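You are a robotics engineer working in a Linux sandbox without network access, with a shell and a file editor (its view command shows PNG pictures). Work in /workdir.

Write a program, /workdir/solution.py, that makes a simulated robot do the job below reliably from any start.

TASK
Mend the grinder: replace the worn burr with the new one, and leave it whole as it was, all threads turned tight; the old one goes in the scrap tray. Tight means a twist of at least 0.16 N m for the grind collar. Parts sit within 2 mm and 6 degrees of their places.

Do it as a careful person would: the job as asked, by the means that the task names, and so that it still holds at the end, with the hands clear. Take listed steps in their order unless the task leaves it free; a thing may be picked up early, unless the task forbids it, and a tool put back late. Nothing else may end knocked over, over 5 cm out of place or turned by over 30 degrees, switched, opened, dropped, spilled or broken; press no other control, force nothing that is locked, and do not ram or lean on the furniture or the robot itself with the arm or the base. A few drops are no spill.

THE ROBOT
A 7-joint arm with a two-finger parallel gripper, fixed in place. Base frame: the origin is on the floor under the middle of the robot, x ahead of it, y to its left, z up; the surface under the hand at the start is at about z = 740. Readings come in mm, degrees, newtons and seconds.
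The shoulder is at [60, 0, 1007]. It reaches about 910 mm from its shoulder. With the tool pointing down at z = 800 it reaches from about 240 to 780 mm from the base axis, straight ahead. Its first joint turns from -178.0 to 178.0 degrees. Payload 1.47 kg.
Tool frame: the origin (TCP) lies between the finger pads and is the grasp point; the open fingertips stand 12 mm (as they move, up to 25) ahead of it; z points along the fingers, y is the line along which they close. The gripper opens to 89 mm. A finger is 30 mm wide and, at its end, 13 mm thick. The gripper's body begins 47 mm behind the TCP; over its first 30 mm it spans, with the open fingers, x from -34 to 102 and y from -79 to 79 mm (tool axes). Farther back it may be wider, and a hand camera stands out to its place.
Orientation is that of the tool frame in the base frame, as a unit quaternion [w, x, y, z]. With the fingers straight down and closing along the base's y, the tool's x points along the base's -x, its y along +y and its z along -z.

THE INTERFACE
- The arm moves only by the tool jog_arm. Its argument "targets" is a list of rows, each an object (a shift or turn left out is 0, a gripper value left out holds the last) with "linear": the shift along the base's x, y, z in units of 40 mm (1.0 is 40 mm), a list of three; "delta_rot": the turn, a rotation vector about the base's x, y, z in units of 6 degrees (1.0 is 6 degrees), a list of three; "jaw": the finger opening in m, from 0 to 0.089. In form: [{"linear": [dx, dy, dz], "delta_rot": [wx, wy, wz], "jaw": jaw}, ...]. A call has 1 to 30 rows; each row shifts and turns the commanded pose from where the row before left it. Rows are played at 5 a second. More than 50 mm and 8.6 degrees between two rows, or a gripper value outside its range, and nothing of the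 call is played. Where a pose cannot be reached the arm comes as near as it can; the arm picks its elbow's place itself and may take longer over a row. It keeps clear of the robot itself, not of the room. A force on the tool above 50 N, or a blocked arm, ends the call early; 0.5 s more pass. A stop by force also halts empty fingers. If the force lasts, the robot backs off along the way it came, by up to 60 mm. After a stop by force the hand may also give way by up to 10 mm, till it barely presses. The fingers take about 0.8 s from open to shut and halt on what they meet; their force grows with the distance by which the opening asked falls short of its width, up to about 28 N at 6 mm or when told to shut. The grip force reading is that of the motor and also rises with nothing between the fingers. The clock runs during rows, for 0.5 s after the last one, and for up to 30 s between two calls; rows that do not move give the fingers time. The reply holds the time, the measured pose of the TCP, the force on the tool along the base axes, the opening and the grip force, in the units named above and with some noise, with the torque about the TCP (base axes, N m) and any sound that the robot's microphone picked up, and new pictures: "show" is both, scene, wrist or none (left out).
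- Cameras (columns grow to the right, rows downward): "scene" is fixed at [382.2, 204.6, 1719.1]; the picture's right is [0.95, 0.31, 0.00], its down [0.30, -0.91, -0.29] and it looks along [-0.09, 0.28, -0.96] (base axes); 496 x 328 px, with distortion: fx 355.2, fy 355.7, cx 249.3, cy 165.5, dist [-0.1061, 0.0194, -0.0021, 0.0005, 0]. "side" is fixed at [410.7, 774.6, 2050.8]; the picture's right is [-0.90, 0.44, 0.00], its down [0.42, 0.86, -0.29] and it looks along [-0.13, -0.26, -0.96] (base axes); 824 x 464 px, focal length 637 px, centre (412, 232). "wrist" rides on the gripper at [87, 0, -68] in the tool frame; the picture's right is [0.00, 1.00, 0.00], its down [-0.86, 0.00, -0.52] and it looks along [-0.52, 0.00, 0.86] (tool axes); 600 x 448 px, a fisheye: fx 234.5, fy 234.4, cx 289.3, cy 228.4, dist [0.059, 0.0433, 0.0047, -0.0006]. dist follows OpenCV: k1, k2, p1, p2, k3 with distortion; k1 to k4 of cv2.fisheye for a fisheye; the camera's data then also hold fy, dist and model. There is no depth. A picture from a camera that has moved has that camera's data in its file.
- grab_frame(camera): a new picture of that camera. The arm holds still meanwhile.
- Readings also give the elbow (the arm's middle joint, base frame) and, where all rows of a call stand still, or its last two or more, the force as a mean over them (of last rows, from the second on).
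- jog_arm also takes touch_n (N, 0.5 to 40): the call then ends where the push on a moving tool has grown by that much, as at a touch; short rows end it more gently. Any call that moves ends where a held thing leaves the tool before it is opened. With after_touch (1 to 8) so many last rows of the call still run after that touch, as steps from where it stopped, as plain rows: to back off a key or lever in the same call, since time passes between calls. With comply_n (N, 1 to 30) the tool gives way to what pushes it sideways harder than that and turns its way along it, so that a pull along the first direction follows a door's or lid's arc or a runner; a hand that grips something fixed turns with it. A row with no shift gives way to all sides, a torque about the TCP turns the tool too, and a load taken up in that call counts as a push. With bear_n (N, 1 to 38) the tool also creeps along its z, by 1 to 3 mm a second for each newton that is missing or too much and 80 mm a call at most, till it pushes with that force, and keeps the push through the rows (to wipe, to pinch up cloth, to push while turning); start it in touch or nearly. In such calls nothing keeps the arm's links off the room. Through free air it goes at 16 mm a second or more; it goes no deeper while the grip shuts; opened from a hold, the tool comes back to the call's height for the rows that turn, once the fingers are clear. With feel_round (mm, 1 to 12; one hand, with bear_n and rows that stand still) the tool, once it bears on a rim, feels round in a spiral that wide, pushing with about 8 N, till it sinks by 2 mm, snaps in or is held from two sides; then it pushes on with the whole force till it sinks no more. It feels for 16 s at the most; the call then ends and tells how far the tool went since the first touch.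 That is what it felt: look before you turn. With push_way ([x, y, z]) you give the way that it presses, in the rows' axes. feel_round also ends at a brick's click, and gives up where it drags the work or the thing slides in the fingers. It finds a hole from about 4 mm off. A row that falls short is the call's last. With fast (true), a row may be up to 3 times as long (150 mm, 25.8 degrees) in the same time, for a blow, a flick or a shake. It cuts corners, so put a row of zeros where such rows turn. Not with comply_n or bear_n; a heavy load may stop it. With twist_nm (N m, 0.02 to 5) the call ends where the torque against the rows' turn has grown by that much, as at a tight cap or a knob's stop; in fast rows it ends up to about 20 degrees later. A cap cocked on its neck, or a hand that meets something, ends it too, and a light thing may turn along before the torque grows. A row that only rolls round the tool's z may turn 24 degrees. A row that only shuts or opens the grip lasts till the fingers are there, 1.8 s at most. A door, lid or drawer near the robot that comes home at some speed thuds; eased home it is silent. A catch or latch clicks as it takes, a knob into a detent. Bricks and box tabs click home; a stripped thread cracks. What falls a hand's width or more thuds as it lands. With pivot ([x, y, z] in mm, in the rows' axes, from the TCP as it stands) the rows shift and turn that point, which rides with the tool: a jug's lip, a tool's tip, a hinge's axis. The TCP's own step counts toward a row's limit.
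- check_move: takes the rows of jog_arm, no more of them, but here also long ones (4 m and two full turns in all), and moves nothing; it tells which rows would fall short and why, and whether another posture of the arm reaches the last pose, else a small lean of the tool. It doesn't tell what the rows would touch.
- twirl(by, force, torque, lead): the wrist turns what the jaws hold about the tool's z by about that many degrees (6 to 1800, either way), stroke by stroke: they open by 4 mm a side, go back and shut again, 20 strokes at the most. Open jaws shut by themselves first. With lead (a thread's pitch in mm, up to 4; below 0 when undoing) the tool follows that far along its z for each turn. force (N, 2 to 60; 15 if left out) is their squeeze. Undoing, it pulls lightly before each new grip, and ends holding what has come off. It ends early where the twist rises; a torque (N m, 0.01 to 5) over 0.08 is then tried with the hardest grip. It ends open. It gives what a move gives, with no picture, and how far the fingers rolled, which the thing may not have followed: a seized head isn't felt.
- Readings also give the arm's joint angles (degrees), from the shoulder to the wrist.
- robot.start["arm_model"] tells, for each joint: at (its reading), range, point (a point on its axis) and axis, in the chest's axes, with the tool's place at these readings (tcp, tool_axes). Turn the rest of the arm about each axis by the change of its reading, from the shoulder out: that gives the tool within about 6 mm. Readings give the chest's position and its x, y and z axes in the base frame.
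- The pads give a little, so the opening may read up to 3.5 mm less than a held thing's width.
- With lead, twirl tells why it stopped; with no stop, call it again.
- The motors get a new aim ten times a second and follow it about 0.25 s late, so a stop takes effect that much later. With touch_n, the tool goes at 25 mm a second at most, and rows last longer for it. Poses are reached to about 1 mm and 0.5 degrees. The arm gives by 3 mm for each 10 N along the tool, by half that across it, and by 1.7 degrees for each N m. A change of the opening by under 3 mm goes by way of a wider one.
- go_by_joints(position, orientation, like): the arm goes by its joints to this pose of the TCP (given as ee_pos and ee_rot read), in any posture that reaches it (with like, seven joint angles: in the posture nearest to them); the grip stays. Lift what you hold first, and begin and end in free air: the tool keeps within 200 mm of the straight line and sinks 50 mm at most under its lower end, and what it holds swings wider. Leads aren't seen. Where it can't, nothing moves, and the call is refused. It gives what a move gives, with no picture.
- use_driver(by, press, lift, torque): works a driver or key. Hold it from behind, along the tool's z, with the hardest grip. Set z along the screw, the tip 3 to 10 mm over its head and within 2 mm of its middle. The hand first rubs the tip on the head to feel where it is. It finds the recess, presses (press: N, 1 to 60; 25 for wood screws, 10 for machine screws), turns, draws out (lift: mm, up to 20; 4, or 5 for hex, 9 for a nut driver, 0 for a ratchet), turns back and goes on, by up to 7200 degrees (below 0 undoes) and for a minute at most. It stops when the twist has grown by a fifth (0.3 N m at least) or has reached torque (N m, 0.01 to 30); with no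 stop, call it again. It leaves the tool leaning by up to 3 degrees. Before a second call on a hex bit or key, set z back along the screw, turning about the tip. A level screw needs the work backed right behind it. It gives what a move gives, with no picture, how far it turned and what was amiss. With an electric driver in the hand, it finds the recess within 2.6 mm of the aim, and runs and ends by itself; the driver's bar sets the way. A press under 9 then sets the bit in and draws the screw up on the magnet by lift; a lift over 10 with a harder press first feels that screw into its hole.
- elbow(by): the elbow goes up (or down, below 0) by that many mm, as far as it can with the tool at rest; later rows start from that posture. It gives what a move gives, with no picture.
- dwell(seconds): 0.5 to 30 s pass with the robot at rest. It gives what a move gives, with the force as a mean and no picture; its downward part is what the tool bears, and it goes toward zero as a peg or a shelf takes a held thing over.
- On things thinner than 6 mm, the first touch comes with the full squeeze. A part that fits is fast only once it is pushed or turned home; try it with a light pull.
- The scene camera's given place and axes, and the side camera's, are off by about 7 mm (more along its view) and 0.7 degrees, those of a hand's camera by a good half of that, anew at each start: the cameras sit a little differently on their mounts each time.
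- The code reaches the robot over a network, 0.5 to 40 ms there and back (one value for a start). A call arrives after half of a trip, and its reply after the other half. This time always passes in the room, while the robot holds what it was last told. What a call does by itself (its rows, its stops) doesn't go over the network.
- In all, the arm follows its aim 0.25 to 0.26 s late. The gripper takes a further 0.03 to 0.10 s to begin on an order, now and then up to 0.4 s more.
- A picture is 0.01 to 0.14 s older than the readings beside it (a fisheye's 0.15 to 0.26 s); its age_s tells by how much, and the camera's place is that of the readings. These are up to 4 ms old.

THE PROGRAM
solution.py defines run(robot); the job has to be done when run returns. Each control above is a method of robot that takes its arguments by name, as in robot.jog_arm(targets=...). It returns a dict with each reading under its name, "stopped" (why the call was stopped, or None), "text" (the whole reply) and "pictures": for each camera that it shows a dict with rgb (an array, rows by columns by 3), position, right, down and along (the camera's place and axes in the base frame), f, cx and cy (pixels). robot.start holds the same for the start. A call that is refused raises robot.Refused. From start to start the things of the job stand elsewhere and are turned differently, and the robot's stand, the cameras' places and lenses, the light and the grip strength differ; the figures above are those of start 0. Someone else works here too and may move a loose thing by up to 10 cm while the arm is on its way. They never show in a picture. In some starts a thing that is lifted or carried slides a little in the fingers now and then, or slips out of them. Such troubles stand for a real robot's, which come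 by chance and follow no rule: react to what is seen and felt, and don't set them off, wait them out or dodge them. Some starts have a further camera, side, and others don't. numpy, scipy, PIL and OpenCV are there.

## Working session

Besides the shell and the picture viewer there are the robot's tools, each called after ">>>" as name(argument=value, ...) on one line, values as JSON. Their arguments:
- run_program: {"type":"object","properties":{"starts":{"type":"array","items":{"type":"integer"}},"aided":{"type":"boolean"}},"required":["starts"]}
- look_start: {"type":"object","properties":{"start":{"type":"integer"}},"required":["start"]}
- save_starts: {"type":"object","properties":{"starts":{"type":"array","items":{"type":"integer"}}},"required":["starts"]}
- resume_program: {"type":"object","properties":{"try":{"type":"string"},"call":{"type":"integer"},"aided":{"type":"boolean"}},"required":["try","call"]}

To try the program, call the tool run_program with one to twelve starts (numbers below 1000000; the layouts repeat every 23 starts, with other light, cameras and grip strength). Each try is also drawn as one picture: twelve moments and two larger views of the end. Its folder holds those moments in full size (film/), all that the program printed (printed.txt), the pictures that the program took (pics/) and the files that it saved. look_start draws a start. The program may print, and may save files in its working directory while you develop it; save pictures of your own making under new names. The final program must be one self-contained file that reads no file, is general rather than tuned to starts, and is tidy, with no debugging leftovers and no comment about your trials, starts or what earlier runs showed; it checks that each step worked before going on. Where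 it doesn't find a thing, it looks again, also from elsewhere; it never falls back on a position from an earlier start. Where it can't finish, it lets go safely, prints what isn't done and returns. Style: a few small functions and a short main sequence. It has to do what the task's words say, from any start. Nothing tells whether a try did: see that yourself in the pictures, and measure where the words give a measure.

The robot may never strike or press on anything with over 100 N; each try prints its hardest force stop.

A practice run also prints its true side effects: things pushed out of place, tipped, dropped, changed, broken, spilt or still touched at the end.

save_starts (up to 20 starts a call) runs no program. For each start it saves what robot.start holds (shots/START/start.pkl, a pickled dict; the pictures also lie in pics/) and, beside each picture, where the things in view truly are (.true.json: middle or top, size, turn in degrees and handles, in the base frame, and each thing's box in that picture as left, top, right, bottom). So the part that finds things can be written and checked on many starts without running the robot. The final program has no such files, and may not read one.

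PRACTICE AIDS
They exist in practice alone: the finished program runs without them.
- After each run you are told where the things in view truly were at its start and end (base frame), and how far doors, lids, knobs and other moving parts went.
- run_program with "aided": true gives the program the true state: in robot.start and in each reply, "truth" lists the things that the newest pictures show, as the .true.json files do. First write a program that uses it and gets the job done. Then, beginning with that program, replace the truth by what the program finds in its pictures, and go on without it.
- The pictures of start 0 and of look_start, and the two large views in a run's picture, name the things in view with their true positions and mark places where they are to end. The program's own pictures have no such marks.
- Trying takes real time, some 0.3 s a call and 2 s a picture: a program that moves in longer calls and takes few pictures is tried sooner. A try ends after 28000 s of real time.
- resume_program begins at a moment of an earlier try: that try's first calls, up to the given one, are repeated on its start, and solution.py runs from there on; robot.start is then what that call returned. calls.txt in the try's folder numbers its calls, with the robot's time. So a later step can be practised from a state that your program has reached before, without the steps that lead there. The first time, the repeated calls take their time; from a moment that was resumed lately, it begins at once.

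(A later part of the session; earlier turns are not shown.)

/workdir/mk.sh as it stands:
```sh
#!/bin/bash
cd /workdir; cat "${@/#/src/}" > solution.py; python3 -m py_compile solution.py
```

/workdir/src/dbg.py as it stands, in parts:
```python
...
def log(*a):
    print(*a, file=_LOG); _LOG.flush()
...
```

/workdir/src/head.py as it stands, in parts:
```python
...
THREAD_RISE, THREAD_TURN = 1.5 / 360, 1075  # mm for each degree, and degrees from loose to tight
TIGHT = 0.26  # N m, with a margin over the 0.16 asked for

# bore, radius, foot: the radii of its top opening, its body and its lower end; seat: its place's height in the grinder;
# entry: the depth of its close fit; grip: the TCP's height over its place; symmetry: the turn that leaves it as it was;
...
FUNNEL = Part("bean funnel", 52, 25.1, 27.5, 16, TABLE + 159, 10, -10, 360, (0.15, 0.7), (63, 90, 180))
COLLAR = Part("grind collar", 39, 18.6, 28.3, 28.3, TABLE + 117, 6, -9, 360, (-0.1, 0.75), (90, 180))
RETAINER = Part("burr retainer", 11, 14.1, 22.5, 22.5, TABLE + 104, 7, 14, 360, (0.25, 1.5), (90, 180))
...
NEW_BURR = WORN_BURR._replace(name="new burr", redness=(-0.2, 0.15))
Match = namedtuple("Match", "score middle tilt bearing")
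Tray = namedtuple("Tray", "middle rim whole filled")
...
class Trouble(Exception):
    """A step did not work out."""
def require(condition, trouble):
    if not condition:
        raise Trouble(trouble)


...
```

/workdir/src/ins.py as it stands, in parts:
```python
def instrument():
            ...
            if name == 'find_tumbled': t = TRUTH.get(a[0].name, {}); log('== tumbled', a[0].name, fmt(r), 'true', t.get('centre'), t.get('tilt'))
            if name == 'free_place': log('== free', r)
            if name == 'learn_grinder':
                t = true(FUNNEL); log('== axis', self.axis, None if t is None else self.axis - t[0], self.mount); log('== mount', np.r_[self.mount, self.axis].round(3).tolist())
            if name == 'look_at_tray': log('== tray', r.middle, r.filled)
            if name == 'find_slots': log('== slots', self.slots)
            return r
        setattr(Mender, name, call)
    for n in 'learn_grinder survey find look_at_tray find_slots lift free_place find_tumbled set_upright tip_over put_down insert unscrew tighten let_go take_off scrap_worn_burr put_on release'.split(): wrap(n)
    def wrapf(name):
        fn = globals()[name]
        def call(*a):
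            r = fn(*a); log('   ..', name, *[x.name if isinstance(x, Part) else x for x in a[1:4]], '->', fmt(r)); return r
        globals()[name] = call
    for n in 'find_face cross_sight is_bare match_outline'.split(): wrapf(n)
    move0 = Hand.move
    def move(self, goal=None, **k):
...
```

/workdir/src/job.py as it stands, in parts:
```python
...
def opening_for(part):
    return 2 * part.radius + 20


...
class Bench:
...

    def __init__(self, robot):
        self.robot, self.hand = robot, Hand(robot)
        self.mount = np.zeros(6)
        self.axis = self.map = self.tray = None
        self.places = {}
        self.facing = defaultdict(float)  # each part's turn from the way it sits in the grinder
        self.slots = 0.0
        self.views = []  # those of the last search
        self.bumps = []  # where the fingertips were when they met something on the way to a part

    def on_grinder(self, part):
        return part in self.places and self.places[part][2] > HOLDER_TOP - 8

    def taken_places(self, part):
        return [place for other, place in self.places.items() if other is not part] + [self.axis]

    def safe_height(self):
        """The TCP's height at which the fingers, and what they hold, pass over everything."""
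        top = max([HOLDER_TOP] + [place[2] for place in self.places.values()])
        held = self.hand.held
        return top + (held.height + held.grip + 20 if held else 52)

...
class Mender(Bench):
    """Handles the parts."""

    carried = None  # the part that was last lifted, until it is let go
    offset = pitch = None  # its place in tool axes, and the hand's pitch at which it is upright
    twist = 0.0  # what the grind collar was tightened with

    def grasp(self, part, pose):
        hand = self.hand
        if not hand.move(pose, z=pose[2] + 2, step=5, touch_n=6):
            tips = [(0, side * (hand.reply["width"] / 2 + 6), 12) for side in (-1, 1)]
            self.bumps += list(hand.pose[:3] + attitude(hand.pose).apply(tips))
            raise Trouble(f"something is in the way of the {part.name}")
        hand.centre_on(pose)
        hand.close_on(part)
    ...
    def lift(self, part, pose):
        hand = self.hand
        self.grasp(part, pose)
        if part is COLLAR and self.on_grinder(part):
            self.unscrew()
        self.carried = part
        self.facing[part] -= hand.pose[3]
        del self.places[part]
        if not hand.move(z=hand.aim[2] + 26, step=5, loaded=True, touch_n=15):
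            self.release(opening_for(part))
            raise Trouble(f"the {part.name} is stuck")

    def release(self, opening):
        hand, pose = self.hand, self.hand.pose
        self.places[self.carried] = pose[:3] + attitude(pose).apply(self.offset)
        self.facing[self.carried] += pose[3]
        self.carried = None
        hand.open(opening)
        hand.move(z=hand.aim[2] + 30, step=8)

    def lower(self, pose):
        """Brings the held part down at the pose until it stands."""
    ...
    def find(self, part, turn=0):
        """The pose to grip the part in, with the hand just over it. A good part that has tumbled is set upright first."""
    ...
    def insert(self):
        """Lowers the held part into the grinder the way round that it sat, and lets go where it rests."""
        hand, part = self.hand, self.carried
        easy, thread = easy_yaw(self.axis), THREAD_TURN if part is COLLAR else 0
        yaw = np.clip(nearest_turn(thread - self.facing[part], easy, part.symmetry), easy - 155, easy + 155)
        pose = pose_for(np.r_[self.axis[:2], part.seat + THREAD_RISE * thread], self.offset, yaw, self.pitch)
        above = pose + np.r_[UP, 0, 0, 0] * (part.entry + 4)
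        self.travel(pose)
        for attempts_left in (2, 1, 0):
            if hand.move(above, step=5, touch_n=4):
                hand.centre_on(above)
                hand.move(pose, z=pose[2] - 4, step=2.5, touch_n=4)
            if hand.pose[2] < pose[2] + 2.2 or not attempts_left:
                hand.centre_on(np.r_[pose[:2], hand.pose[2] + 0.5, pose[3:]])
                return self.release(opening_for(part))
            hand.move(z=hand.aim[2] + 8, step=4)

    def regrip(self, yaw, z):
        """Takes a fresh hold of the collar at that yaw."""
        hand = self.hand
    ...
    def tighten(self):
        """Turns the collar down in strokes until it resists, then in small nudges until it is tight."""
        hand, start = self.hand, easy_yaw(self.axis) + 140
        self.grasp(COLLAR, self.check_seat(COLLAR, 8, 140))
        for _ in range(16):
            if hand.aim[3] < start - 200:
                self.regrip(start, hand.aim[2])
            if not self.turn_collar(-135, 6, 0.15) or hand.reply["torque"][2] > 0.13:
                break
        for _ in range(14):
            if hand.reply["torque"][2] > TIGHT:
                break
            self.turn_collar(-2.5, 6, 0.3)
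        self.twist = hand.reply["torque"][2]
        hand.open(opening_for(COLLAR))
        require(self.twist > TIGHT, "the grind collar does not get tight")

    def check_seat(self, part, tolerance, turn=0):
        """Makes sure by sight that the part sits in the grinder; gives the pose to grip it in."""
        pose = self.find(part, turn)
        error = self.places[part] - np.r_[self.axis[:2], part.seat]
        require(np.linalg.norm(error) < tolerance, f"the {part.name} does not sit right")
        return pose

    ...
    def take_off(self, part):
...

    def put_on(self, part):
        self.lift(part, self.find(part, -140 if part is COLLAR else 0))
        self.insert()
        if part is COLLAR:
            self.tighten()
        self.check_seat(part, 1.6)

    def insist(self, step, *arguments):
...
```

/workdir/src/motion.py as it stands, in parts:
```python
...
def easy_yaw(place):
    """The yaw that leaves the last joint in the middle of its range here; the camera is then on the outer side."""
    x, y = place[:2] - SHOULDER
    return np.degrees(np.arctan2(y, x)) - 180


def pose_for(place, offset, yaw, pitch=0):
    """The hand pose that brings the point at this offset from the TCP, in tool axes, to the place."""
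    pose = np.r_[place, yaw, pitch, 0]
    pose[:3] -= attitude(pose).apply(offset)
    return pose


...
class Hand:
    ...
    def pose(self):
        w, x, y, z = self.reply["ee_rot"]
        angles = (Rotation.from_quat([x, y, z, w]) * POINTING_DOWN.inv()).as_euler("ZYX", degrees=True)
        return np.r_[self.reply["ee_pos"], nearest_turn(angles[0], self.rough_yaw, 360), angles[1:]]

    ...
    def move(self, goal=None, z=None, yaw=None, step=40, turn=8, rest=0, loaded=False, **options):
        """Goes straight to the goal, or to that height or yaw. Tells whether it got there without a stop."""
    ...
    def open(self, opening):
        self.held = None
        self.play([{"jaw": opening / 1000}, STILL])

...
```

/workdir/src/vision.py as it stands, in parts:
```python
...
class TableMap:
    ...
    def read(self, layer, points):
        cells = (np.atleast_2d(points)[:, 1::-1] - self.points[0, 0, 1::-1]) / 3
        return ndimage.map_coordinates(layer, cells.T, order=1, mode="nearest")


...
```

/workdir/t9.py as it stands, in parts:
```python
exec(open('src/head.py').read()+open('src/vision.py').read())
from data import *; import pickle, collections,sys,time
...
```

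```bash
cd /workdir; d=$(ls -d runs/034*start27*); awk '/^#35[0-9] /,/^#425 /' $d/log.txt | cut -c1-230 | head -130
```

```text
#350 jog_arm n=5  t=366.9 p=[45.7, 514.1, 898.1] a=[-88.3, 0.2, 0.2] j7=7.8 F=[-0.7, 0.0, 0.4] T=[0.01, -0.02, 0.02] w=65.3 
#351 jog_arm n=2  t=367.9 p=[45.9, 514.3, 898.0] a=[-88.4, 0.2, 0.0] j7=7.7 F=[0.14, -0.29, -0.03] T=[0.04, 0.01, -0.01] w=65.3 
#352 grab_frame n=0 {'camera': 'wrist'}
   .. find_face grind collar [ 43.2 602.3 779. ] 130 -> [ 43.4 602.4 775.9]
#353 check_move n=2 
#354 jog_arm n=2  t=368.9 p=[45.9, 514.3, 898.1] a=[-88.4, 0.2, 0.0] j7=7.7 F=[0.02, 0.15, -0.18] T=[0.0, -0.01, -0.01] w=65.3 
#355 grab_frame n=0 {'camera': 'wrist'}
   .. find_face grind collar [ 43.4 602.4 779. ] 12 -> [ 43.4 602.5 776.1]
#356 check_move n=2 
#357 jog_arm n=2  t=370.3 p=[45.9, 514.3, 898.1] a=[-88.4, 0.2, 0.0] j7=7.7 F=[0.02, 0.04, -0.16] T=[0.02, -0.01, 0.0] w=76.1 
#358 jog_arm n=3  t=371.4 p=[44.6, 602.6, 896.1] a=[-76.6, -0.1, -0.2] j7=0.0 F=[0.9, 0.0, -0.4] T=[0.01, -0.01, 0.03] w=76.1 
#359 jog_arm n=3  t=372.5 p=[43.8, 603.2, 844.6] a=[-76.7, 0.0, -0.2] j7=1.7 F=[0.2, 0.0, 0.1] T=[0.01, 0.01, -0.01] w=76.1 
#360 jog_arm n=1 {'touch_n': 6} t=374.2 p=[44.0, 602.7, 814.0] a=[-76.7, 0.0, -0.2] j7=2.6 F=[0.0, -1.0, 0.0] T=[0.02, -0.03, 0.01] w=76.1 
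#361 jog_arm n=2  t=375.1 p=[44.1, 602.7, 814.3] a=[-76.7, 0.0, -0.2] j7=2.6 F=[0.12, -0.19, 0.0] T=[-0.01, -0.02, 0.0] w=76.1 
#362 grab_frame n=0 {'camera': 'wrist'}
   .. cross_sight grind collar [ 43.4 602.4 779. ] -> [ 43.4 602.4 779. ]
== found grind collar [ 43.4 602.4 779. ] err (array([0.4, 0.4, 0. ]), 'yaw', 11.0, 'tilt', 0, 'call', 362) facing 1090.1 pose [-76.7   0. ]
>> lift grind collar 
#363 jog_arm n=9 {'touch_n': 6} t=377.4 p=[44.0, 602.9, 771.0] a=[-76.7, 0.0, -0.2] j7=3.9 F=[0.2, 0.3, -0.9] T=[-0.04, -0.01, -0.02] w=76.1 
#364 jog_arm n=1  t=378.1 p=[43.8, 602.5, 769.8] a=[-76.7, 0.0, -0.2] j7=4.0 F=[0.1, 0.0, -0.4] T=[0.02, -0.01, 0.0] w=76.1 
#365 jog_arm n=3  t=379.6 p=[43.8, 602.4, 769.3] a=[-76.7, 0.0, -0.2] j7=4.0 F=[-0.19, 0.01, 0.12] T=[0.02, -0.02, 0.0] w=57.3 
#366 jog_arm n=6 {'touch_n': 15} t=381.4 p=[44.2, 602.4, 795.2] a=[-76.7, 0.0, -0.2] j7=3.1 F=[-0.9, 0.3, -0.8] T=[0.06, 0.01, 0.0] w=57.7 
>> insert  grind collar
#367 jog_arm n=4  t=382.7 p=[43.4, 602.6, 893.4] a=[-76.7, -0.1, -0.3] j7=0.3 F=[1.0, -0.1, -1.4] T=[0.0, 0.0, -0.01] w=57.7 
#368 jog_arm n=5  t=384.2 p=[172.2, 529.3, 896.5] a=[-91.6, 0.3, -0.0] j7=-2.0 F=[1.4, 0.7, 3.7] T=[0.08, -0.14, -0.04] w=56.9 
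#369 jog_arm n=7 {'touch_n': 4} t=385.1 p=[172.3, 529.3, 896.7] a=[-91.6, 0.0, 0.2] j7=-1.9 F=[0.8, -0.6, 0.8] T=[-0.03, -0.05, -0.02] w=56.9 stopped in row 2: the force on the tool changed by as much a
#370 jog_arm n=2  t=386.0 p=[170.8, 529.3, 903.7] a=[-91.5, -0.2, 0.0] j7=-2.1 F=[1.2, 0.3, -0.1] T=[-0.04, 0.01, 0.02] w=56.9 
#371 jog_arm n=9 {'touch_n': 4} t=387.3 p=[170.9, 530.3, 896.7] a=[-91.5, 0.0, 0.0] j7=-1.7 F=[-0.6, 1.4, -0.3] T=[0.04, -0.01, -0.01] w=56.9 stopped in row 4: the force on the tool changed by as much a
#372 jog_arm n=2  t=388.2 p=[170.6, 529.4, 903.8] a=[-91.5, -0.2, 0.0] j7=-2.0 F=[-0.5, 0.2, -1.7] T=[-0.01, 0.01, -0.02] w=56.9 
#373 jog_arm n=9 {'touch_n': 4} t=389.5 p=[169.8, 530.2, 896.4] a=[-91.5, 0.5, 0.2] j7=-1.7 F=[0.3, 1.2, 1.0] T=[0.05, -0.02, 0.01] w=56.9 stopped in row 4: the force on the tool changed by as much a
#374 jog_arm n=1  t=390.2 p=[170.4, 529.6, 897.3] a=[-91.9, -0.3, -0.2] j7=-1.5 F=[0.1, 0.5, 1.5] T=[0.05, -0.04, -0.01] w=56.9 
#375 jog_arm n=1  t=390.9 p=[170.3, 529.9, 897.1] a=[-91.9, -0.3, -0.2] j7=-1.5 F=[0.6, 0.0, 0.9] T=[0.02, -0.01, -0.04] w=56.9 
>> release  grind collar
#376 jog_arm n=2  t=392.1 p=[170.6, 530.0, 895.8] a=[-91.9, -0.3, -0.2] j7=-1.5 F=[0.35, 0.01, 0.52] T=[-0.03, 0.05, 0.0] w=75.9 
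#377 jog_arm n=4  t=393.4 p=[170.5, 529.4, 926.6] a=[-91.9, -0.3, -0.2] j7=-2.5 F=[-0.4, 0.2, 0.2] T=[-0.01, 0.01, -0.01] w=75.9 
>> tighten  
>> find grind collar 
#378 check_move n=2 
#379 jog_arm n=2  t=394.3 p=[170.2, 529.7, 958.7] a=[-91.9, -0.3, -0.2] j7=-3.3 F=[-0.6, 0.0, -0.1] T=[-0.02, 0.02, 0.02] w=75.9 
#380 jog_arm n=3  t=395.5 p=[154.0, 444.7, 957.5] a=[-101.8, 0.2, -0.0] j7=-1.5 F=[0.0, 0.6, 0.0] T=[-0.02, -0.03, 0.0] w=75.9 
#381 jog_arm n=2  t=396.4 p=[153.9, 445.1, 957.4] a=[-101.8, -0.0, -0.2] j7=-1.5 F=[0.28, 0.28, -0.26] T=[-0.02, 0.01, -0.02] w=75.9 
#382 grab_frame n=0 {'camera': 'wrist'}
   .. find_face grind collar [170. 530. 857.] 26 -> None
   .. find_face grind collar [170. 530. 869.] 26 -> None
   .. find_face grind collar [170.3 530.  779. ] 130 -> None
>> survey  
#383 check_move n=3 
#384 jog_arm n=14  t=400.4 p=[169.8, 530.4, 1049.8] a=[148.4, -0.2, 0.1] j7=114.6 F=[-0.3, -0.5, 0.1] T=[-0.02, 0.02, -0.01] w=75.9 
#385 jog_arm n=2  t=401.4 p=[169.5, 530.1, 1049.8] a=[148.3, -0.2, 0.1] j7=114.7 F=[0.16, 0.03, -0.15] T=[0.05, 0.01, 0.03] w=75.9 
#386 grab_frame n=0 {'camera': 'wrist'}
#387 check_move n=3 
#388 jog_arm n=14  t=404.7 p=[170.3, 530.7, 1048.5] a=[-101.6, -0.2, 0.0] j7=7.1 F=[0.2, 0.2, -0.3] T=[-0.01, 0.01, 0.0] w=75.9 
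#389 jog_arm n=2  t=405.6 p=[169.9, 530.7, 1049.0] a=[-101.8, -0.2, 0.0] j7=7.3 F=[-0.06, -0.08, 0.2] T=[-0.01, -0.05, -0.01] w=75.9 
#390 grab_frame n=0 {'camera': 'wrist'}
#391 check_move n=3 
#392 jog_arm n=14  t=408.9 p=[169.3, 530.6, 1048.6] a=[8.5, -0.0, 0.2] j7=-99.0 F=[0.3, 0.2, -0.6] T=[0.02, 0.01, 0.0] w=75.9 
#393 jog_arm n=2  t=409.9 p=[169.2, 530.6, 1048.8] a=[8.3, -0.1, 0.3] j7=-98.9 F=[-0.17, 0.02, 0.24] T=[0.0, 0.02, -0.03] w=75.9 
#394 grab_frame n=0 {'camera': 'wrist'}
#395 check_move n=3 
#396 jog_arm n=14  t=413.7 p=[173.9, 478.9, 958.8] a=[-103.2, -0.1, 0.1] j7=3.8 F=[-0.3, -0.5, 0.1] T=[-0.02, 0.0, -0.01] w=75.9 
#397 jog_arm n=2  t=414.6 p=[173.9, 479.0, 958.5] a=[-103.3, -0.1, 0.2] j7=3.9 F=[0.29, 0.11, 0.01] T=[0.01, 0.04, 0.01] w=75.9 
#398 grab_frame n=0 {'camera': 'wrist'}
   .. find_face grind collar [194. 563. 779.] 130 -> None
#399 check_move n=2 
#400 jog_arm n=2  t=415.8 p=[153.5, 526.1, 957.6] a=[-100.1, -0.2, 0.0] j7=9.2 F=[0.3, 0.3, -0.4] T=[0.01, 0.0, 0.02] w=76.4 
#401 jog_arm n=2  t=416.7 p=[153.6, 525.6, 957.5] a=[-100.2, 0.0, 0.0] j7=9.1 F=[0.05, -0.08, -0.21] T=[-0.01, -0.02, -0.02] w=76.0 
#402 grab_frame n=0 {'camera': 'wrist'}
   .. find_face grind collar [170. 611. 779.] 130 -> None
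#403 check_move n=2 
#404 jog_arm n=4  t=418.3 p=[148.7, 634.1, 957.2] a=[-98.0, 0.2, -0.0] j7=12.4 F=[0.5, 1.0, 0.2] T=[-0.04, 0.02, 0.03] w=76.7 
#405 jog_arm n=2  t=419.2 p=[148.2, 633.7, 957.2] a=[-98.0, 0.2, -0.0] j7=12.4 F=[-0.21, -0.11, 0.14] T=[0.0, -0.04, -0.02] w=75.9 
#406 grab_frame n=0 {'camera': 'wrist'}
   .. find_face grind collar [161. 719. 779.] 130 -> None
#407 check_move n=3 
#408 jog_arm n=14  t=422.9 p=[103.2, 233.2, 957.9] a=[-100.4, 0.1, 0.2] j7=-21.8 F=[0.2, -0.8, -1.5] T=[0.01, -0.02, -0.04] w=75.9 
#409 jog_arm n=2  t=423.8 p=[103.6, 234.0, 958.2] a=[-100.4, -0.2, 0.3] j7=-21.7 F=[-0.3, 0.1, 0.0] T=[-0.01, 0.05, 0.02] w=75.9 
#410 grab_frame n=0 {'camera': 'wrist'}
   .. find_face grind collar [119. 320. 779.] 130 -> None
#411 check_move n=2 
#412 jog_arm n=11  t=426.9 p=[341.7, 444.3, 958.7] a=[-122.5, -0.5, -0.1] j7=5.8 F=[0.1, -0.4, 0.3] T=[-0.01, 0.0, 0.02] w=75.9 
#413 jog_arm n=2  t=427.8 p=[341.9, 444.1, 959.0] a=[-122.5, -0.3, -0.0] j7=5.7 F=[0.13, 0.01, -0.16] T=[0.01, 0.01, 0.03] w=75.9 
#414 grab_frame n=0 {'camera': 'wrist'}
   .. find_face grind collar [389. 518. 779.] 130 -> None
#415 check_move n=2 
#416 jog_arm n=2  t=429.2 p=[344.6, 406.9, 958.8] a=[-124.7, 0.1, -0.1] j7=2.6 F=[-0.3, -0.4, 0.2] T=[0.03, -0.01, 0.0] w=75.9 
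#417 jog_arm n=2  t=430.1 p=[344.7, 407.2, 958.6] a=[-124.8, 0.1, -0.1] j7=2.6 F=[0.28, -0.08, -0.19] T=[0.0, 0.04, 0.01] w=75.9 
#418 grab_frame n=0 {'camera': 'wrist'}
   .. find_face grind collar [395. 479. 779.] 130 -> None
#419 check_move n=2 
#420 jog_arm n=4  t=431.9 p=[392.0, 489.8, 956.2] a=[-124.3, -0.3, -0.2] j7=8.9 F=[0.6, -0.1, -0.3] T=[0.0, 0.01, -0.02] w=75.9 
#421 jog_arm n=2  t=432.8 p=[391.6, 489.6, 956.4] a=[-124.2, -0.1, -0.1] j7=8.9 F=[0.03, 0.21, -0.07] T=[-0.02, -0.01, -0.01] w=75.9 
#422 grab_frame n=0 {'camera': 'wrist'}
   .. find_face grind collar [440. 563. 779.] 130 -> None
#423 check_move n=2 
#424 jog_arm n=4  t=434.6 p=[392.1, 387.1, 959.1] a=[-130.8, 0.3, -0.0] j7=3.9 F=[-0.4, 0.1, 0.9] T=[-0.03, 0.02, -0.01] w=75.9 
#425 jog_arm n=2  t=435.5 p=[392.1, 387.5, 959.0] a=[-130.8, 0.1, 0.0] j7=4.0 F=[0.0, 0.02, -0.1] T=[0.01, 0.0, 0.0] w=75.9 
```

```bash
cd /workdir; cp src/job.py src/job4.py; python3 - <<'E'
import re
p='src/job.py'; s=open(p).read()
def rep(a,b):
    global s
    assert s.count(a)==1,(a,s.count(a))
    s=s.replace(a,b)
rep("held.height + held.grip + 20 if held","held.height + held.grip + 36 if held")
rep('''    def taken_places(self, part):''','''    def seat_error(self, part):
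        return np.linalg.norm(self.places[part] - np.r_[self.axis[:2], part.seat])

    def taken_places(self, part):''')
rep("if part is COLLAR and self.on_grinder(part):","if part is COLLAR and self.seat_error(part) < ON_THREAD:")
rep('''        for attempts_left in (2, 1, 0):
            if hand.move(above''','''        for tolerance in (2.2, 2.2, 16):  # the last allows for a part that has slid down in the fingers
            if hand.move(above''')
rep("if hand.pose[2] < pose[2] + 2.2 or not attempts_left:","if hand.pose[2] < pose[2] + tolerance:")
rep('''            hand.move(z=hand.aim[2] + 8, step=4)

''','''            hand.move(z=hand.aim[2] + 8, step=4)
        raise Trouble(f"the {part.name} does not go in")

''')
rep("self.check_seat(COLLAR, 8, 140)","self.check_seat(COLLAR, ON_THREAD, 140)")
rep('''        error = self.places[part] - np.r_[self.axis[:2], part.seat]
        require(np.linalg.norm(error) < tolerance, f"the {part.name} does not sit right")''','''        require(self.seat_error(part) < tolerance, f"the {part.name} does not sit right")''')
rep('''    def put_on(self, part):
        self.lift(part, self.find(part, -140 if part is COLLAR else 0))
        self.insert()
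        if part is COLLAR:
            self.tighten()
        self.check_seat(part, 1.6)
''','''    def uncover_and_check(self, part):
        """Takes the part away again to see that the one under it has not been knocked, and refits that one if it has."""
        self.take_off(part)
        self.find(UNDER[part])
        if self.seat_error(UNDER[part]) > SEATED:
            self.put_on(UNDER[part])

    def put_on(self, part):
        if part in self.tried and part in UNDER:
            self.uncover_and_check(part)
        self.tried.add(part)
        self.lift(part, self.find(part, -140 if part is COLLAR else 0))
        self.insert()
        if part is COLLAR:
            self.tighten()
        self.check_seat(part, SEATED)
''')
rep('''    carried = None  # the part that was last lifted, until it is let go
    offset = pitch = None  # its place in tool axes, and the hand's pitch at which it is upright
    twist = 0.0  # what the grind collar was tightened with
''','''    def __init__(self, robot):
        super().__init__(robot)
        self.carried = None  # the part that was last lifted, until it is let go
        self.offset = self.pitch = None  # its place in tool axes, and the hand's pitch at which it is upright
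        self.tried = set()  # the parts whose fitting has been begun
        self.twist = 0.0  # what the grind collar was tightened with
''')
open(p,'w').write(s)
p='src/head.py'; s=open(p).read()
rep('''TIGHT = 0.26  # N m, with a margin over the 0.16 asked for
''','''TIGHT = 0.26  # N m, with a margin over the 0.16 asked for
SEATED, ON_THREAD = 1.6, 8  # how far from its seat a fitted part may be seen, and the collar while on its thread
''')
rep('''Match = namedtuple(''','''UNDER = {RETAINER: NEW_BURR, COLLAR: RETAINER, FUNNEL: COLLAR}
Match = namedtuple(''')
open(p,'w').write(s)
E
sed -i "s/take_off scrap_worn_burr put_on release/take_off scrap_worn_burr put_on release uncover_and_check/" src/ins.py
./mk.sh head.py vision.py motion.py job.py ins.py dbg.py; cat src/x5.py src/x4.py src/x3.py; cat rep.py; d=$(ls -d runs/034*start27*); python3 - <<E
import json
for l in open("$d/truth.jsonl"):
    r=json.loads(l)
    if 330<r['call']<400:
        print(r['call'],[(t['name'],t.get('centre'),t.get('tilt')) for t in r['truth'] if t['name'] in('burr retainer','grind collar')])
E
```

```text
def run(robot):
    """puts tumbled parts in awkward places, then lets the program recover them"""
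    np.set_printoptions(suppress=True, precision=1)
    m = Mender(robot); h = m.hand
    m.insist(m.find_grinder); m.insist(m.find, NEW_BURR)
    for p in (FUNNEL, COLLAR, RETAINER): m.insist(m.take_off, p)
    m.insist(m.scrap_worn_burr); m.insist(m.find_slots)
    def state(part):
        robot.grab_frame(camera='scene'); robot.grab_frame(camera='wrist'); t = TRUTH[part.name]; return t['centre'], t['tilt']
    for part, quarters, rel, fyaw in PLAN:
        try:
            m.survey(); place = m.places[part]; yaw = m.working_yaw(place, part, True)
            if yaw is None: place, yaw = m.free_place(part, True)
            pose = m.find(part)
            if quarters:
                m.lift(part, pose); m.lower(pose_for(place, m.offset, yaw, m.pitch)); m.carried, m.places[part] = None, place
                hs = [part.height / 2, part.radius, part.height / 2]
                for k in range(abs(quarters)):
                    m.tip_over(part, np.r_[place[:2], TABLE + hs[k]], 90 * np.sign(quarters), hs[k + 1])
                m.let_go(); match = match_outline(m.look_down_on(place), part, place, 50, []); m.places[part] = np.r_[match.middle[:2], TABLE + part.height]
                log('== tumbled harness', match)
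                pose = m.tumbled_grip(part, match)
            old = m.places[part]; m.lift(part, pose)
            goal = np.r_[m.axis[:2] + rel, old[2]]
            m.lower(pose_for(goal, m.offset, nearest_turn(fyaw, easy_yaw(goal), 180), m.pitch)); m.release(h.reply['width'] + 8)
            m.places[part] = old
            m.let_go(); h.move(z=950); a = goal; n = robot.n; log('TIPPED', part.name, a)
            m.insist(lambda: m.lift(part, m.find(part)))
            m.put_down(m.free_place(part)[0], opening_for(part)); m.insist(m.find, part); h.move(z=950)
            print(part.name, quarters, n, a, '->', robot.n, m.places[part])
        except Trouble as t:
            print('trouble', part.name, t); m.let_go()

def run(robot):
    np.set_printoptions(suppress=True, precision=1)
    m = Mender(robot); h = m.hand
    v = np.array([1.812, -0.818, -0.902, 0.304, -0.104, -0.132, 120.306, 479.934, 899.0]); m.mount, m.axis = v[:6], v[6:]
    log('== mount', v.tolist())
    m.places = {FUNNEL: np.array([-6.5, 497.8, 792]), COLLAR: np.array([-23, 606.4, 779]), RETAINER: np.array([319.4, 408.4, 751]), WORN_BURR: np.array([296, 570, 768.]), NEW_BURR: np.array([224, 381, 870.])}
    m.facing.update({FUNNEL: 59.9, COLLAR: 1120, RETAINER: -15.3}); m.slots = 0.2
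    m.survey()
    for part in (NEW_BURR, RETAINER, COLLAR, FUNNEL):
        m.insist(m.put_on, part)
    print('done')

def run(robot):
    """tips each part with the robot's own quarter turn, then lets the program recover it"""
    np.set_printoptions(suppress=True, precision=1)
    m = Mender(robot); h = m.hand; m.axis = np.array([220.1, 530.04, 899.]); m.mount = np.array([-0.542, 2.111, 0.044, -0.149, -0.059, 0.316])
    log('== mount', np.r_[m.mount, m.axis].tolist())
    h.move(z=900); robot.grab_frame(camera='scene'); m.survey()
    for p in (FUNNEL, COLLAR, RETAINER, NEW_BURR, WORN_BURR):
        t = TRUTH[p.name]; m.places[p] = np.r_[t['centre'][:2], t['foot_top_z'][1]].astype(float)
    def state(part):
        robot.grab_frame(camera='scene'); t = TRUTH[part.name]; return t['centre'], t['tilt']
    for part, quarters in PLAN:
        try:
            m.survey(); place = m.places[part]; yaw = m.working_yaw(place, part, True)
            if yaw is None: place, yaw = m.free_place(part, True)
            m.lift(part, m.find(part)); m.lower(pose_for(place, m.offset, yaw, m.pitch)); m.carried, m.places[part] = None, place
            hs = [part.height / 2, part.radius, part.height / 2]
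            for k in range(abs(quarters)):
                m.tip_over(part, np.r_[place[:2], TABLE + hs[k]], 90 * np.sign(quarters), hs[k + 1])
            m.let_go(); h.move(z=950); a = state(part); n = robot.n; log('TIPPED', part.name, a)
            m.insist(m.find, part); h.move(z=950)
            print(part.name, quarters, n, a, '->', robot.n, state(part))
        except Trouble as t:
            print('trouble', part.name, t); m.let_go()
"""compact report on a batch of runs: python3 rep.py 018"""
import sys,glob,re,json,numpy as np
np.set_printoptions(suppress=True,precision=1,linewidth=200)
for b in sys.argv[1:]:
  for d in sorted(glob.glob(f'runs/{b}_*'),key=lambda s:int(s.split('start')[1])):
    L=open(d+'/log.txt').read().split('\n'); o=[]; cur=''; ctx=''; call=0; tries=0
    for l in L:
        if l.startswith('#'): call=int(l.split()[0][1:])
        if l.startswith('>>'):
            ctx=l[3:].strip()
            if ctx.startswith('survey') and call>55: o.append(f'sv{call}')
        if l.startswith('== axis'): o.append('ax'+re.findall(r'\[.*?\]',l)[1] if 'None' not in l else 'ax?')
        if l.startswith('!!'): o.append(f'\n     !!{call} '+l[14:].replace('the ',''))
        if 'passed its limit' in l and l.startswith('#'): o.append(f'FORCE@{call}')
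        if 'heard' in l: o.append(l.split('heard:')[1].strip()+f'@{call}')
        if 'out of reach' in l and 'TROUBLE' not in l and '| ' in l and 'row' not in l[:14]: o.append(f'reach@{call}')
        if ctx.startswith('insert') and 'n=2 ' in l and 'touch' not in l: pass
        if l.startswith('== blocked'): o.append(l[3:]+f'@{call}')
        if l.startswith('   .. is_bare') and 'False' in l: o.append(f'notbare@{call}')
        if l.startswith('   .. cross_sight') and l.endswith('None'): o.append(f'nocross@{call}')
        if l.startswith('== tumbled'): o.append(l[3:]+f'@{call}')
        if l.startswith('== twist'): o.append(l[3:])
        if l.startswith('== found') and 'array' in l:
            e=np.array(eval(re.search(r'array\((\[.*?\])\)',l)[1]))
            if np.abs(e).max()>1.35: o.append(f'err {l.split()[3]}{e}@{call}')
        if l.startswith('Traceback'): o.append('CRASH')
    print(d[5:],f'calls {call}',*o,'|',open(d+'/printed.txt').read().strip().split(chr(10))[-1][:30])
338 [('burr retainer', [170.0, 531.0, 838.0], 0), ('grind collar', [43.0, 602.0, 759.0], 0)]
342 [('burr retainer', [170.0, 531.0, 838.0], 0), ('grind collar', [43.0, 602.0, 759.0], 0)]
348 [('burr retainer', [170.0, 531.0, 838.0], 0), ('grind collar', [43.0, 602.0, 759.0], 0)]
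352 [('burr retainer', [170.0, 531.0, 838.0], 0), ('grind collar', [43.0, 602.0, 759.0], 0)]
355 [('burr retainer', [170.0, 531.0, 838.0], 0), ('grind collar', [43.0, 602.0, 759.0], 0)]
362 [('grind collar', [43.0, 602.0, 759.0], 0)]
382 [('burr retainer', [170.0, 543.0, 836.0], 46), ('grind collar', [163.0, 716.0, 759.0], 180)]
386 [('burr retainer', [170.0, 543.0, 836.0], 46), ('grind collar', [163.0, 716.0, 759.0], 180)]
390 [('burr retainer', [170.0, 543.0, 836.0], 46), ('grind collar', [163.0, 716.0, 759.0], 180)]
394 [('burr retainer', [170.0, 543.0, 836.0], 46), ('grind collar', [163.0, 716.0, 759.0], 180)]
398 [('burr retainer', [170.0, 543.0, 836.0], 46), ('grind collar', [163.0, 716.0, 759.0], 180)]
```

```bash
cd /workdir; ls runs | wc -l; grep -H "^== blocked" runs/*/log.txt | sed 's#runs/##; s#/log.txt:== blocked##' | awk '{k=$1" "$2; a[k]=a[k]" "$3} END{for(k in a) print k, a[k]}' | sort | cut -c1-150; cat slips.py
```

```text
133
018_start4 burr  9.7
021_start1 funnel  6.6
021_start37 funnel  4.7 4.6 4.6 7.6 7.8 7.6
021_start42 funnel  14.8 14.6
021_start48 burr  3.1 3.1 4.6 8.7
025_start1 funnel  6.0
025_start12 funnel  6.3 6.8 7.4
025_start49 funnel  6.8 6.5
025_start51 burr  4.2 4.0 4.1
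025_start57 collar  3.8
025_start66 collar  4.3
026_start36 funnel  6.3 7.0
026_start54 burr  2.4 2.4 2.3
027_start84 burr  8.4
028_start85 burr  5.9 6.4
028_start94 funnel  7.4 7.8 7.6
034_start28 collar  5.4 5.2 5.4
"""each slip: where the hand was, and where the part went"""
import sys,glob,re,json,numpy as np
for b in sys.argv[1:]:
  for d in sorted(glob.glob(f'runs/{b}_*'),key=lambda s:int(s.split('start')[1])):
    T=[json.loads(l) for l in open(d+'/truth.jsonl')] if glob.glob(d+'/truth.jsonl') else []; jogs=[]; t0=0
    for l in open(d+'/log.txt'):
        if l.startswith('#') and 'jog_arm' in l: jogs.append(l)
        if l.startswith('== axis'): ax=re.search(r'\[(.*?)\]',l)[1].split()[:2]
        g=re.search(r'TROUBLE in (\w+).*the (\w+ \w+) slipped',l)
        if g:
            n=int(jogs[-1].split()[0][1:]); P=[re.search(r'p=(\[.*?\])',j)[1] for j in jogs[-2:]]
            t=next(((j['call'],t['centre'],t['tilt']) for j in T if j['call']>n for t in j['truth'] if t['name']==g[2]),None)
            print(d[5:],n,g[1],g[2],'axis',*ax,'from',P[0],'to',P[1],'lands',t)
```

```bash
cd /workdir; cat > src/x6.py <<'E'

def run(robot):
    np.set_printoptions(suppress=True, precision=1)
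    m = Mender(robot); h = m.hand
    m.insist(m.find_grinder); m.insist(m.find, NEW_BURR)
    for p in (FUNNEL, COLLAR, RETAINER): m.insist(m.take_off, p)
    m.insist(m.scrap_worn_burr); m.insist(m.find_slots)
    m.insist(m.put_on, NEW_BURR); m.insist(m.put_on, RETAINER)
    mode = int(round(m.axis[0] / 50)) % 2
    print('mode', mode, m.axis)
    insert = m.insert; once = {COLLAR: 1, FUNNEL: 1}
    def bad_insert():
        part = m.carried
        if once.pop(part, 0):
            log('== HARNESS bad insert', part.name)
            if part is COLLAR and mode == 1:
                pose = pose_for(np.r_[m.axis[:2] + (7, 0), part.seat + 21], m.offset, easy_yaw(m.axis), m.pitch)
                m.lower(pose); m.release(opening_for(part)); return
            m.offset = m.offset + (9 if part is COLLAR else 6, 0, 0)
        insert()
    m.insert = bad_insert
    if mode == 0:
        m.insist(m.take_off, RETAINER); m.places[RETAINER] = np.r_[m.axis[:2], RETAINER.seat]
    m.insist(m.put_on, COLLAR); m.insist(m.put_on, FUNNEL)
    h.move(z=1000); print('done', m.twist)
E
./mk.sh head.py vision.py motion.py job.py x6.py ins.py dbg.py; grep -h "^== axis" runs/034*/log.txt | head -20; ls -d runs/034*
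```

```text
== axis [220.2 530.  899. ] [0.2 0.  0. ] [-2.3  2.6  3.7  0.7  0.1 -0.2]
== axis [220.2 429.9 899. ] [ 0.2 -0.1  0. ] [-4.  -2.2 -4.9 -0.2  0.  -0.1]
== axis [170. 530. 899.] [0. 0. 0.] [-1.4  0.9  6.2  0.4 -0.5  0.1]
== axis [220.2 429.9 899. ] [ 0.2 -0.1  0. ] [ 2.   0.1 -6.8  0.4 -0.2 -0.1]
== axis [270.1 430.  899. ] [ 0.1 -0.   0. ] [-1.2 -1.9 -4.   0.  -0.   0. ]
== axis [220.2 430.  899. ] [0.2 0.  0. ] [ 0.7  0.2  4.7  0.3 -0.1 -0.4]
== axis [120.3 480.1 899. ] [0.3 0.1 0. ] [-0.7  1.1  3.4  0.2 -0.2  0.1]
== axis [170.1 480.1 899. ] [0.1 0.1 0. ] [-2.1  0.7 -1.6  0.4 -0.4 -0. ]
== axis [ 70.3 529.9 899. ] [ 0.3 -0.1  0. ] [-1.9  2.8 -1.6  0.4 -0.3  0.2]
== axis [170.2 429.9 899. ] [ 0.2 -0.1  0. ] [-0.2 -4.1 -6.6  0.3  0.1  0.2]
== axis [220.2 580.  899. ] [ 0.2 -0.   0. ] [-0.3  4.3 -0.7  0.3 -0.1 -0.1]
== axis [220.1 529.9 899. ] [ 0.1 -0.1  0. ] [ 0.3  3.7 -0.9  0.1 -0.1  0.3]
runs/034_start23
runs/034_start25
runs/034_start27
runs/034_start28
runs/034_start30
runs/034_start31
runs/034_start34
runs/034_start35
runs/034_start38
runs/034_start39
runs/034_start41
runs/034_start45
```

>>> run_program(starts=[23,27,34,38], aided=true)

```text
start 23: the program ran to its end; ended at 1599 s after 1443 calls; force stops 0; side effects: none; picture: runs/035_start23/film.png
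truly, at the start (base frame, mm): new burr middle [371.0, 433.0, 752.0], turned -114.0 degrees; bean funnel middle [220.0, 530.0, 873.0], turned 0.0 degrees; grind collar middle [220.0, 530.0, 837.0], turned 0.0 degrees; worn burr middle [220.0, 530.0, 828.0], turned 0.0 degrees; scrap tray top [375.0, 561.0, 744.0], turned 26.0 degrees; valve coil middle [-372.0, 418.0, 758.0], turned 20.0 degrees
truly, at the end (base frame, mm): new burr middle [220.0, 529.0, 828.0], turned 180.0 degrees; burr retainer middle [274.0, 405.0, 745.0], turned -104.0 degrees; bean funnel middle [221.0, 533.0, 879.0], turned -2.0 degrees; grind collar middle [220.0, 530.0, 838.0], turned -1.0 degrees; worn burr middle [374.0, 561.0, 756.0], turned 18.0 degrees; scrap tray top [375.0, 561.0, 744.0], turned 26.0 degrees; scrap tray middle [375.0, 561.0, 754.0], turned 26.0 degrees; grinder leaflet middle [257.0, 782.0, 873.0], turned 2.0 degrees; pump barrel middle [742.0, 580.0, 825.0], turned 0.0 degrees; pump spring middle [792.0, 580.0, 770.0], turned 0.0 degrees
mode 0 [220.1 530.  899. ]
Trying again, as the bean funnel is not to be found.
Trying again, as the bean funnel is not to be found.
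Trying again, as the bean funnel is not to be found.
Trying again, as the bean funnel is not to be found.
Trying again, as the bean funnel is not to be found.
CRASH  File "solution.py", line 1000, in call
    r = fn(self, *a, **k)
  File "solution.py", line 653, in find_tumbled
    require(match and match.score > 0.47, f"the {part.name} is not to be found")
    ~~~~~~~^^^^^^^^^^^^^^^^^^^^^^^^^^^^^^^^^^^^^^^^^^^^^^^^^^^^^^^^^^^^^^^^^^^^^
  File "solution.py", line 53, in require
    raise Trouble(trouble)
<run_path>.Trouble: the bean funnel is not to be found

start 27: the program ran to its end; ended at 1370 s after 1276 calls; force stops 0; side effects: none; picture: runs/035_start27/film.png
truly, at the start (base frame, mm): new burr middle [79.0, 500.0, 752.0], turned 54.0 degrees; bean funnel middle [170.0, 530.0, 873.0], turned 0.0 degrees; grind collar middle [170.0, 530.0, 837.0], turned 0.0 degrees; worn burr middle [170.0, 530.0, 828.0], turned 0.0 degrees; scrap tray top [438.0, 511.0, 744.0], turned -142.0 degrees
truly, at the end (base frame, mm): new burr middle [171.0, 530.0, 828.0], turned 1.0 degrees; burr retainer middle [172.0, 530.0, 838.0], turned 0.0 degrees; bean funnel middle [296.0, 548.0, 766.0], turned -60.0 degrees; grind collar middle [178.0, 530.0, 848.0], turned -20.0 degrees; worn burr middle [438.0, 512.0, 756.0], turned 20.0 degrees; scrap tray top [438.0, 511.0, 744.0], turned -142.0 degrees; grinder leaflet middle [105.0, 857.0, 873.0], turned -9.0 degrees; scrap tray middle [438.0, 511.0, 754.0], turned -142.0 degrees
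mode 1 [169.9 530.1 899. ]
Trying again, as the place for the grind collar is out of reach.
Trying again, as something is in the way of the grind collar.
Trying again, as something is in the way of the grind collar.
Trying again, as something is in the way of the grind collar.
Trying again, as something is in the way of the grind collar.
CRASH , in set_upright
    self.lift(part, pose)
    ~~~~~~~~~^^^^^^^^^^^^
  File "solution.py", line 1000, in call
    r = fn(self, *a, **k)
  File "solution.py", line 731, in lift
    self.grasp(part, pose)
    ~~~~~~~~~~^^^^^^^^^^^^
  File "solution.py", line 723, in grasp
    raise Trouble(f"something is in the way of the {part.name}")
<run_path>.Trouble: something is in the way of the grind collar

start 34: the program ran to its end; ended at 1737 s after 1570 calls; force stops 0; side effects: none; picture: runs/035_start34/film.png
truly, at the start (base frame, mm): new burr middle [225.0, 383.0, 752.0], turned 51.0 degrees; bean funnel middle [120.0, 480.0, 873.0], turned 0.0 degrees; grind collar middle [120.0, 480.0, 837.0], turned 0.0 degrees; worn burr middle [120.0, 480.0, 828.0], turned 0.0 degrees; scrap tray top [295.0, 570.0, 744.0], turned 156.0 degrees
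truly, at the end (base frame, mm): new burr middle [121.0, 481.0, 828.0], turned -1.0 degrees; bean funnel middle [121.0, 483.0, 879.0], turned -2.0 degrees; grind collar middle [120.0, 480.0, 838.0], turned 5.0 degrees; worn burr middle [297.0, 570.0, 756.0], turned -16.0 degrees; scrap tray top [295.0, 570.0, 744.0], turned 156.0 degrees; scrap tray middle [295.0, 570.0, 754.0], turned 156.0 degrees; grinder leaflet middle [207.0, 808.0, 873.0], turned -3.0 degrees; pump barrel middle [642.0, 530.0, 825.0], turned 0.0 degrees
mode 0 [120.3 480.1 899. ]
Trying again, as the grind collar does not go in.
Trying again, as the bean funnel is not to be found.
Trying again, as the bean funnel is not to be found.
Trying again, as the bean funnel is not to be found.
Trying again, as the bean funnel is not to be found.
Trying again, as the bean funnel is not to be found.
CRASH  File "solution.py", line 1000, in call
    r = fn(self, *a, **k)
  File "solution.py", line 653, in find_tumbled
    require(match and match.score > 0.47, f"the {part.name} is not to be found")
    ~~~~~~~^^^^^^^^^^^^^^^^^^^^^^^^^^^^^^^^^^^^^^^^^^^^^^^^^^^^^^^^^^^^^^^^^^^^^
  File "solution.py", line 53, in require
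    raise Trouble(trouble)
<run_path>.Trouble: the bean funnel is not to be found

start 38: the program ran to its end; ended at 1306 s after 1225 calls; force stops 0; side effects: none; picture: runs/035_start38/film.png
truly, at the start (base frame, mm): new burr middle [401.0, 575.0, 752.0], turned -135.0 degrees; burr retainer middle [70.0, 530.0, 838.0], turned 0.0 degrees; bean funnel middle [70.0, 530.0, 873.0], turned 0.0 degrees; grind collar middle [70.0, 530.0, 837.0], turned 0.0 degrees; worn burr middle [70.0, 530.0, 828.0], turned 0.0 degrees; scrap tray top [249.0, 558.0, 744.0], turned 28.0 degrees
truly, at the end (base frame, mm): new burr middle [71.0, 530.0, 828.0], turned 179.0 degrees; burr retainer middle [72.0, 530.0, 838.0], turned -1.0 degrees; bean funnel middle [-55.0, 548.0, 766.0], turned 59.0 degrees; grind collar middle [80.0, 527.0, 849.0], turned 3.0 degrees; worn burr middle [249.0, 557.0, 756.0], turned -3.0 degrees; scrap tray top [249.0, 558.0, 744.0], turned 28.0 degrees; scrap tray middle [249.0, 558.0, 754.0], turned 28.0 degrees; grinder leaflet middle [111.0, 899.0, 873.0], turned 2.0 degrees
mode 1 [ 70.1 529.9 899. ]
Trying again, as the grind collar is not to be found.
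Trying again, as something is in the way of the grind collar.
Trying again, as something is in the way of the grind collar.
Trying again, as something is in the way of the grind collar.
Trying again, as something is in the way of the grind collar.
CRASH , in set_upright
    self.lift(part, pose)
    ~~~~~~~~~^^^^^^^^^^^^
  File "solution.py", line 1000, in call
    r = fn(self, *a, **k)
  File "solution.py", line 731, in lift
    self.grasp(part, pose)
    ~~~~~~~~~~^^^^^^^^^^^^
  File "solution.py", line 723, in grasp
    raise Trouble(f"something is in the way of the {part.name}")
<run_path>.Trouble: something is in the way of the grind collar
```

```bash
cd /workdir; python3 rep.py 035 | cut -c1-400; python3 slips.py $(ls runs | cut -c1-3 | sort -u) 2>&1 | cut -c1-200 | tail -50
```

```text
035_start23 calls 1443 ax[0.1 0.  0. ] blocked collar 4.6@437 blocked collar 4.3@446 twist 0.3 blocked funnel 9.7@547 blocked funnel 9.8@551 blocked funnel 9.9@560 nocross@583 sv583 nocross@665 sv665 
     !!710 find_tumbled bean funnel : bean funnel is not to be found nocross@731 sv731 nocross@810 nocross@822 sv822 
     !!867 find_tumbled bean funnel : bean funnel is not to be found nocross@888 sv893 sv961 
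     !!1005 find_tumbled bean funnel : bean funnel is not to be found nocross@1027 sv1027 sv1104 
     !!1148 find_tumbled bean funnel : bean funnel is not to be found nocross@1167 sv1167 nocross@1254 nocross@1260 sv1260 
     !!1305 find_tumbled bean funnel : bean funnel is not to be found sv1317 nocross@1395 sv1395 
     !!1440 find_tumbled bean funnel : bean funnel is not to be found CRASH | <run_path>.Trouble: the bean f
035_start27 calls 1276 ax[-0.1  0.1  0. ] sv377 sv449 tumbled grind collar 0.50 [272.9 760.9 768.3] 90 170 true [178.0, 530.0, 848.0] 21@492 
     !!513 set_upright grind collar : place for grind collar is out of reach sv525 sv601 tumbled grind collar 0.50 [135.2 627.8 768.3] 90 0 true [178.0, 530.0, 848.0] 21@645 
     !!657 lift grind collar : something is in way of grind collar sv669 nocross@756 sv756 tumbled grind collar 0.48 [133.3 627.7 768.3] 90 0 true [178.0, 530.0, 848.0] 21@801 
     !!813 lift grind collar : something is in way of grind collar sv825 sv893 tumbled grind collar 0.50 [134.4 628.1 768.3] 90 0 true [178.0, 530.0, 848.0] 21@937 
     !!949 lift grind collar : something is in way of grind collar sv961 nocross@1060 sv1060 tumbled grind collar 0.48 [133.5 627.9 768.3] 90 0 true [178.0, 530.0, 848.0] 21@1105 
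     !!1117 lift grind collar : something is in way of grind collar sv1129 sv1217 tumbled grind collar 0.48 [135.  628.1 768.3] 90 0 true [178.0, 530.0, 848.0] 21@1261 
     !!1273 lift grind collar : something is in way of grind collar CRASH | <run_path>.Trouble: something 
035_start34 calls 1570 ax[0.3 0.1 0. ] 
     !!418 insert  : grind collar does not go in notbare@439 notbare@444 notbare@449 notbare@454 sv479 twist 0.27 blocked funnel 10.0@693 blocked funnel 9.9@702 blocked funnel 9.8@706 nocross@726 sv726 nocross@812 sv812 
     !!857 find_tumbled bean funnel : bean funnel is not to be found nocross@875 sv875 sv948 
     !!992 find_tumbled bean funnel : bean funnel is not to be found nocross@1010 sv1010 nocross@1089 sv1089 
     !!1134 find_tumbled bean funnel : bean funnel is not to be found nocross@1152 sv1152 nocross@1235 sv1235 
     !!1280 find_tumbled bean funnel : bean funnel is not to be found nocross@1298 sv1298 nocross@1377 sv1377 
     !!1422 find_tumbled bean funnel : bean funnel is not to be found nocross@1440 sv1440 nocross@1522 sv1522 
     !!1567 find_tumbled bean funnel : bean funnel is not to be found CRASH | <run_path>.Trouble: the bean f
035_start38 calls 1225 ax[ 0.1 -0.1  0. ] sv365 sv451 
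     !!495 find_tumbled grind collar : grind collar is not to be found sv507 sv592 tumbled grind collar 0.47 [105.8 627.6 768.3] 90 0 true [81.0, 528.0, 850.0] 29@636 
     !!648 lift grind collar : something is in way of grind collar sv660 sv732 tumbled grind collar 0.49 [105.1 628.  768.3] 90 0 true [81.0, 528.0, 850.0] 29@776 
     !!788 lift grind collar : something is in way of grind collar sv800 sv876 tumbled grind collar 0.52 [ 33.8 627.7 768.3] 90 0 true [80.0, 527.0, 849.0] 27@920 
     !!932 lift grind collar : something is in way of grind collar sv944 sv1012 tumbled grind collar 0.51 [ 35.  628.2 768.3] 90 0 true [80.0, 527.0, 849.0] 27@1056 
     !!1082 lift grind collar : something is in way of grind collar sv1094 sv1166 tumbled grind collar 0.48 [ 34.2 627.6 768.3] 90 0 true [80.0, 527.0, 849.0] 27@1210 
     !!1222 lift grind collar : something is in way of grind collar CRASH | <run_path>.Trouble: something 
Traceback (most recent call last):
  File "/workdir/slips.py", line 6, in <module>
    for l in open(d+'/log.txt'):
             ~~~~^^^^^^^^^^^^^^
FileNotFoundError: [Errno 2] No such file or directory: 'runs/003_start0/log.txt'
```

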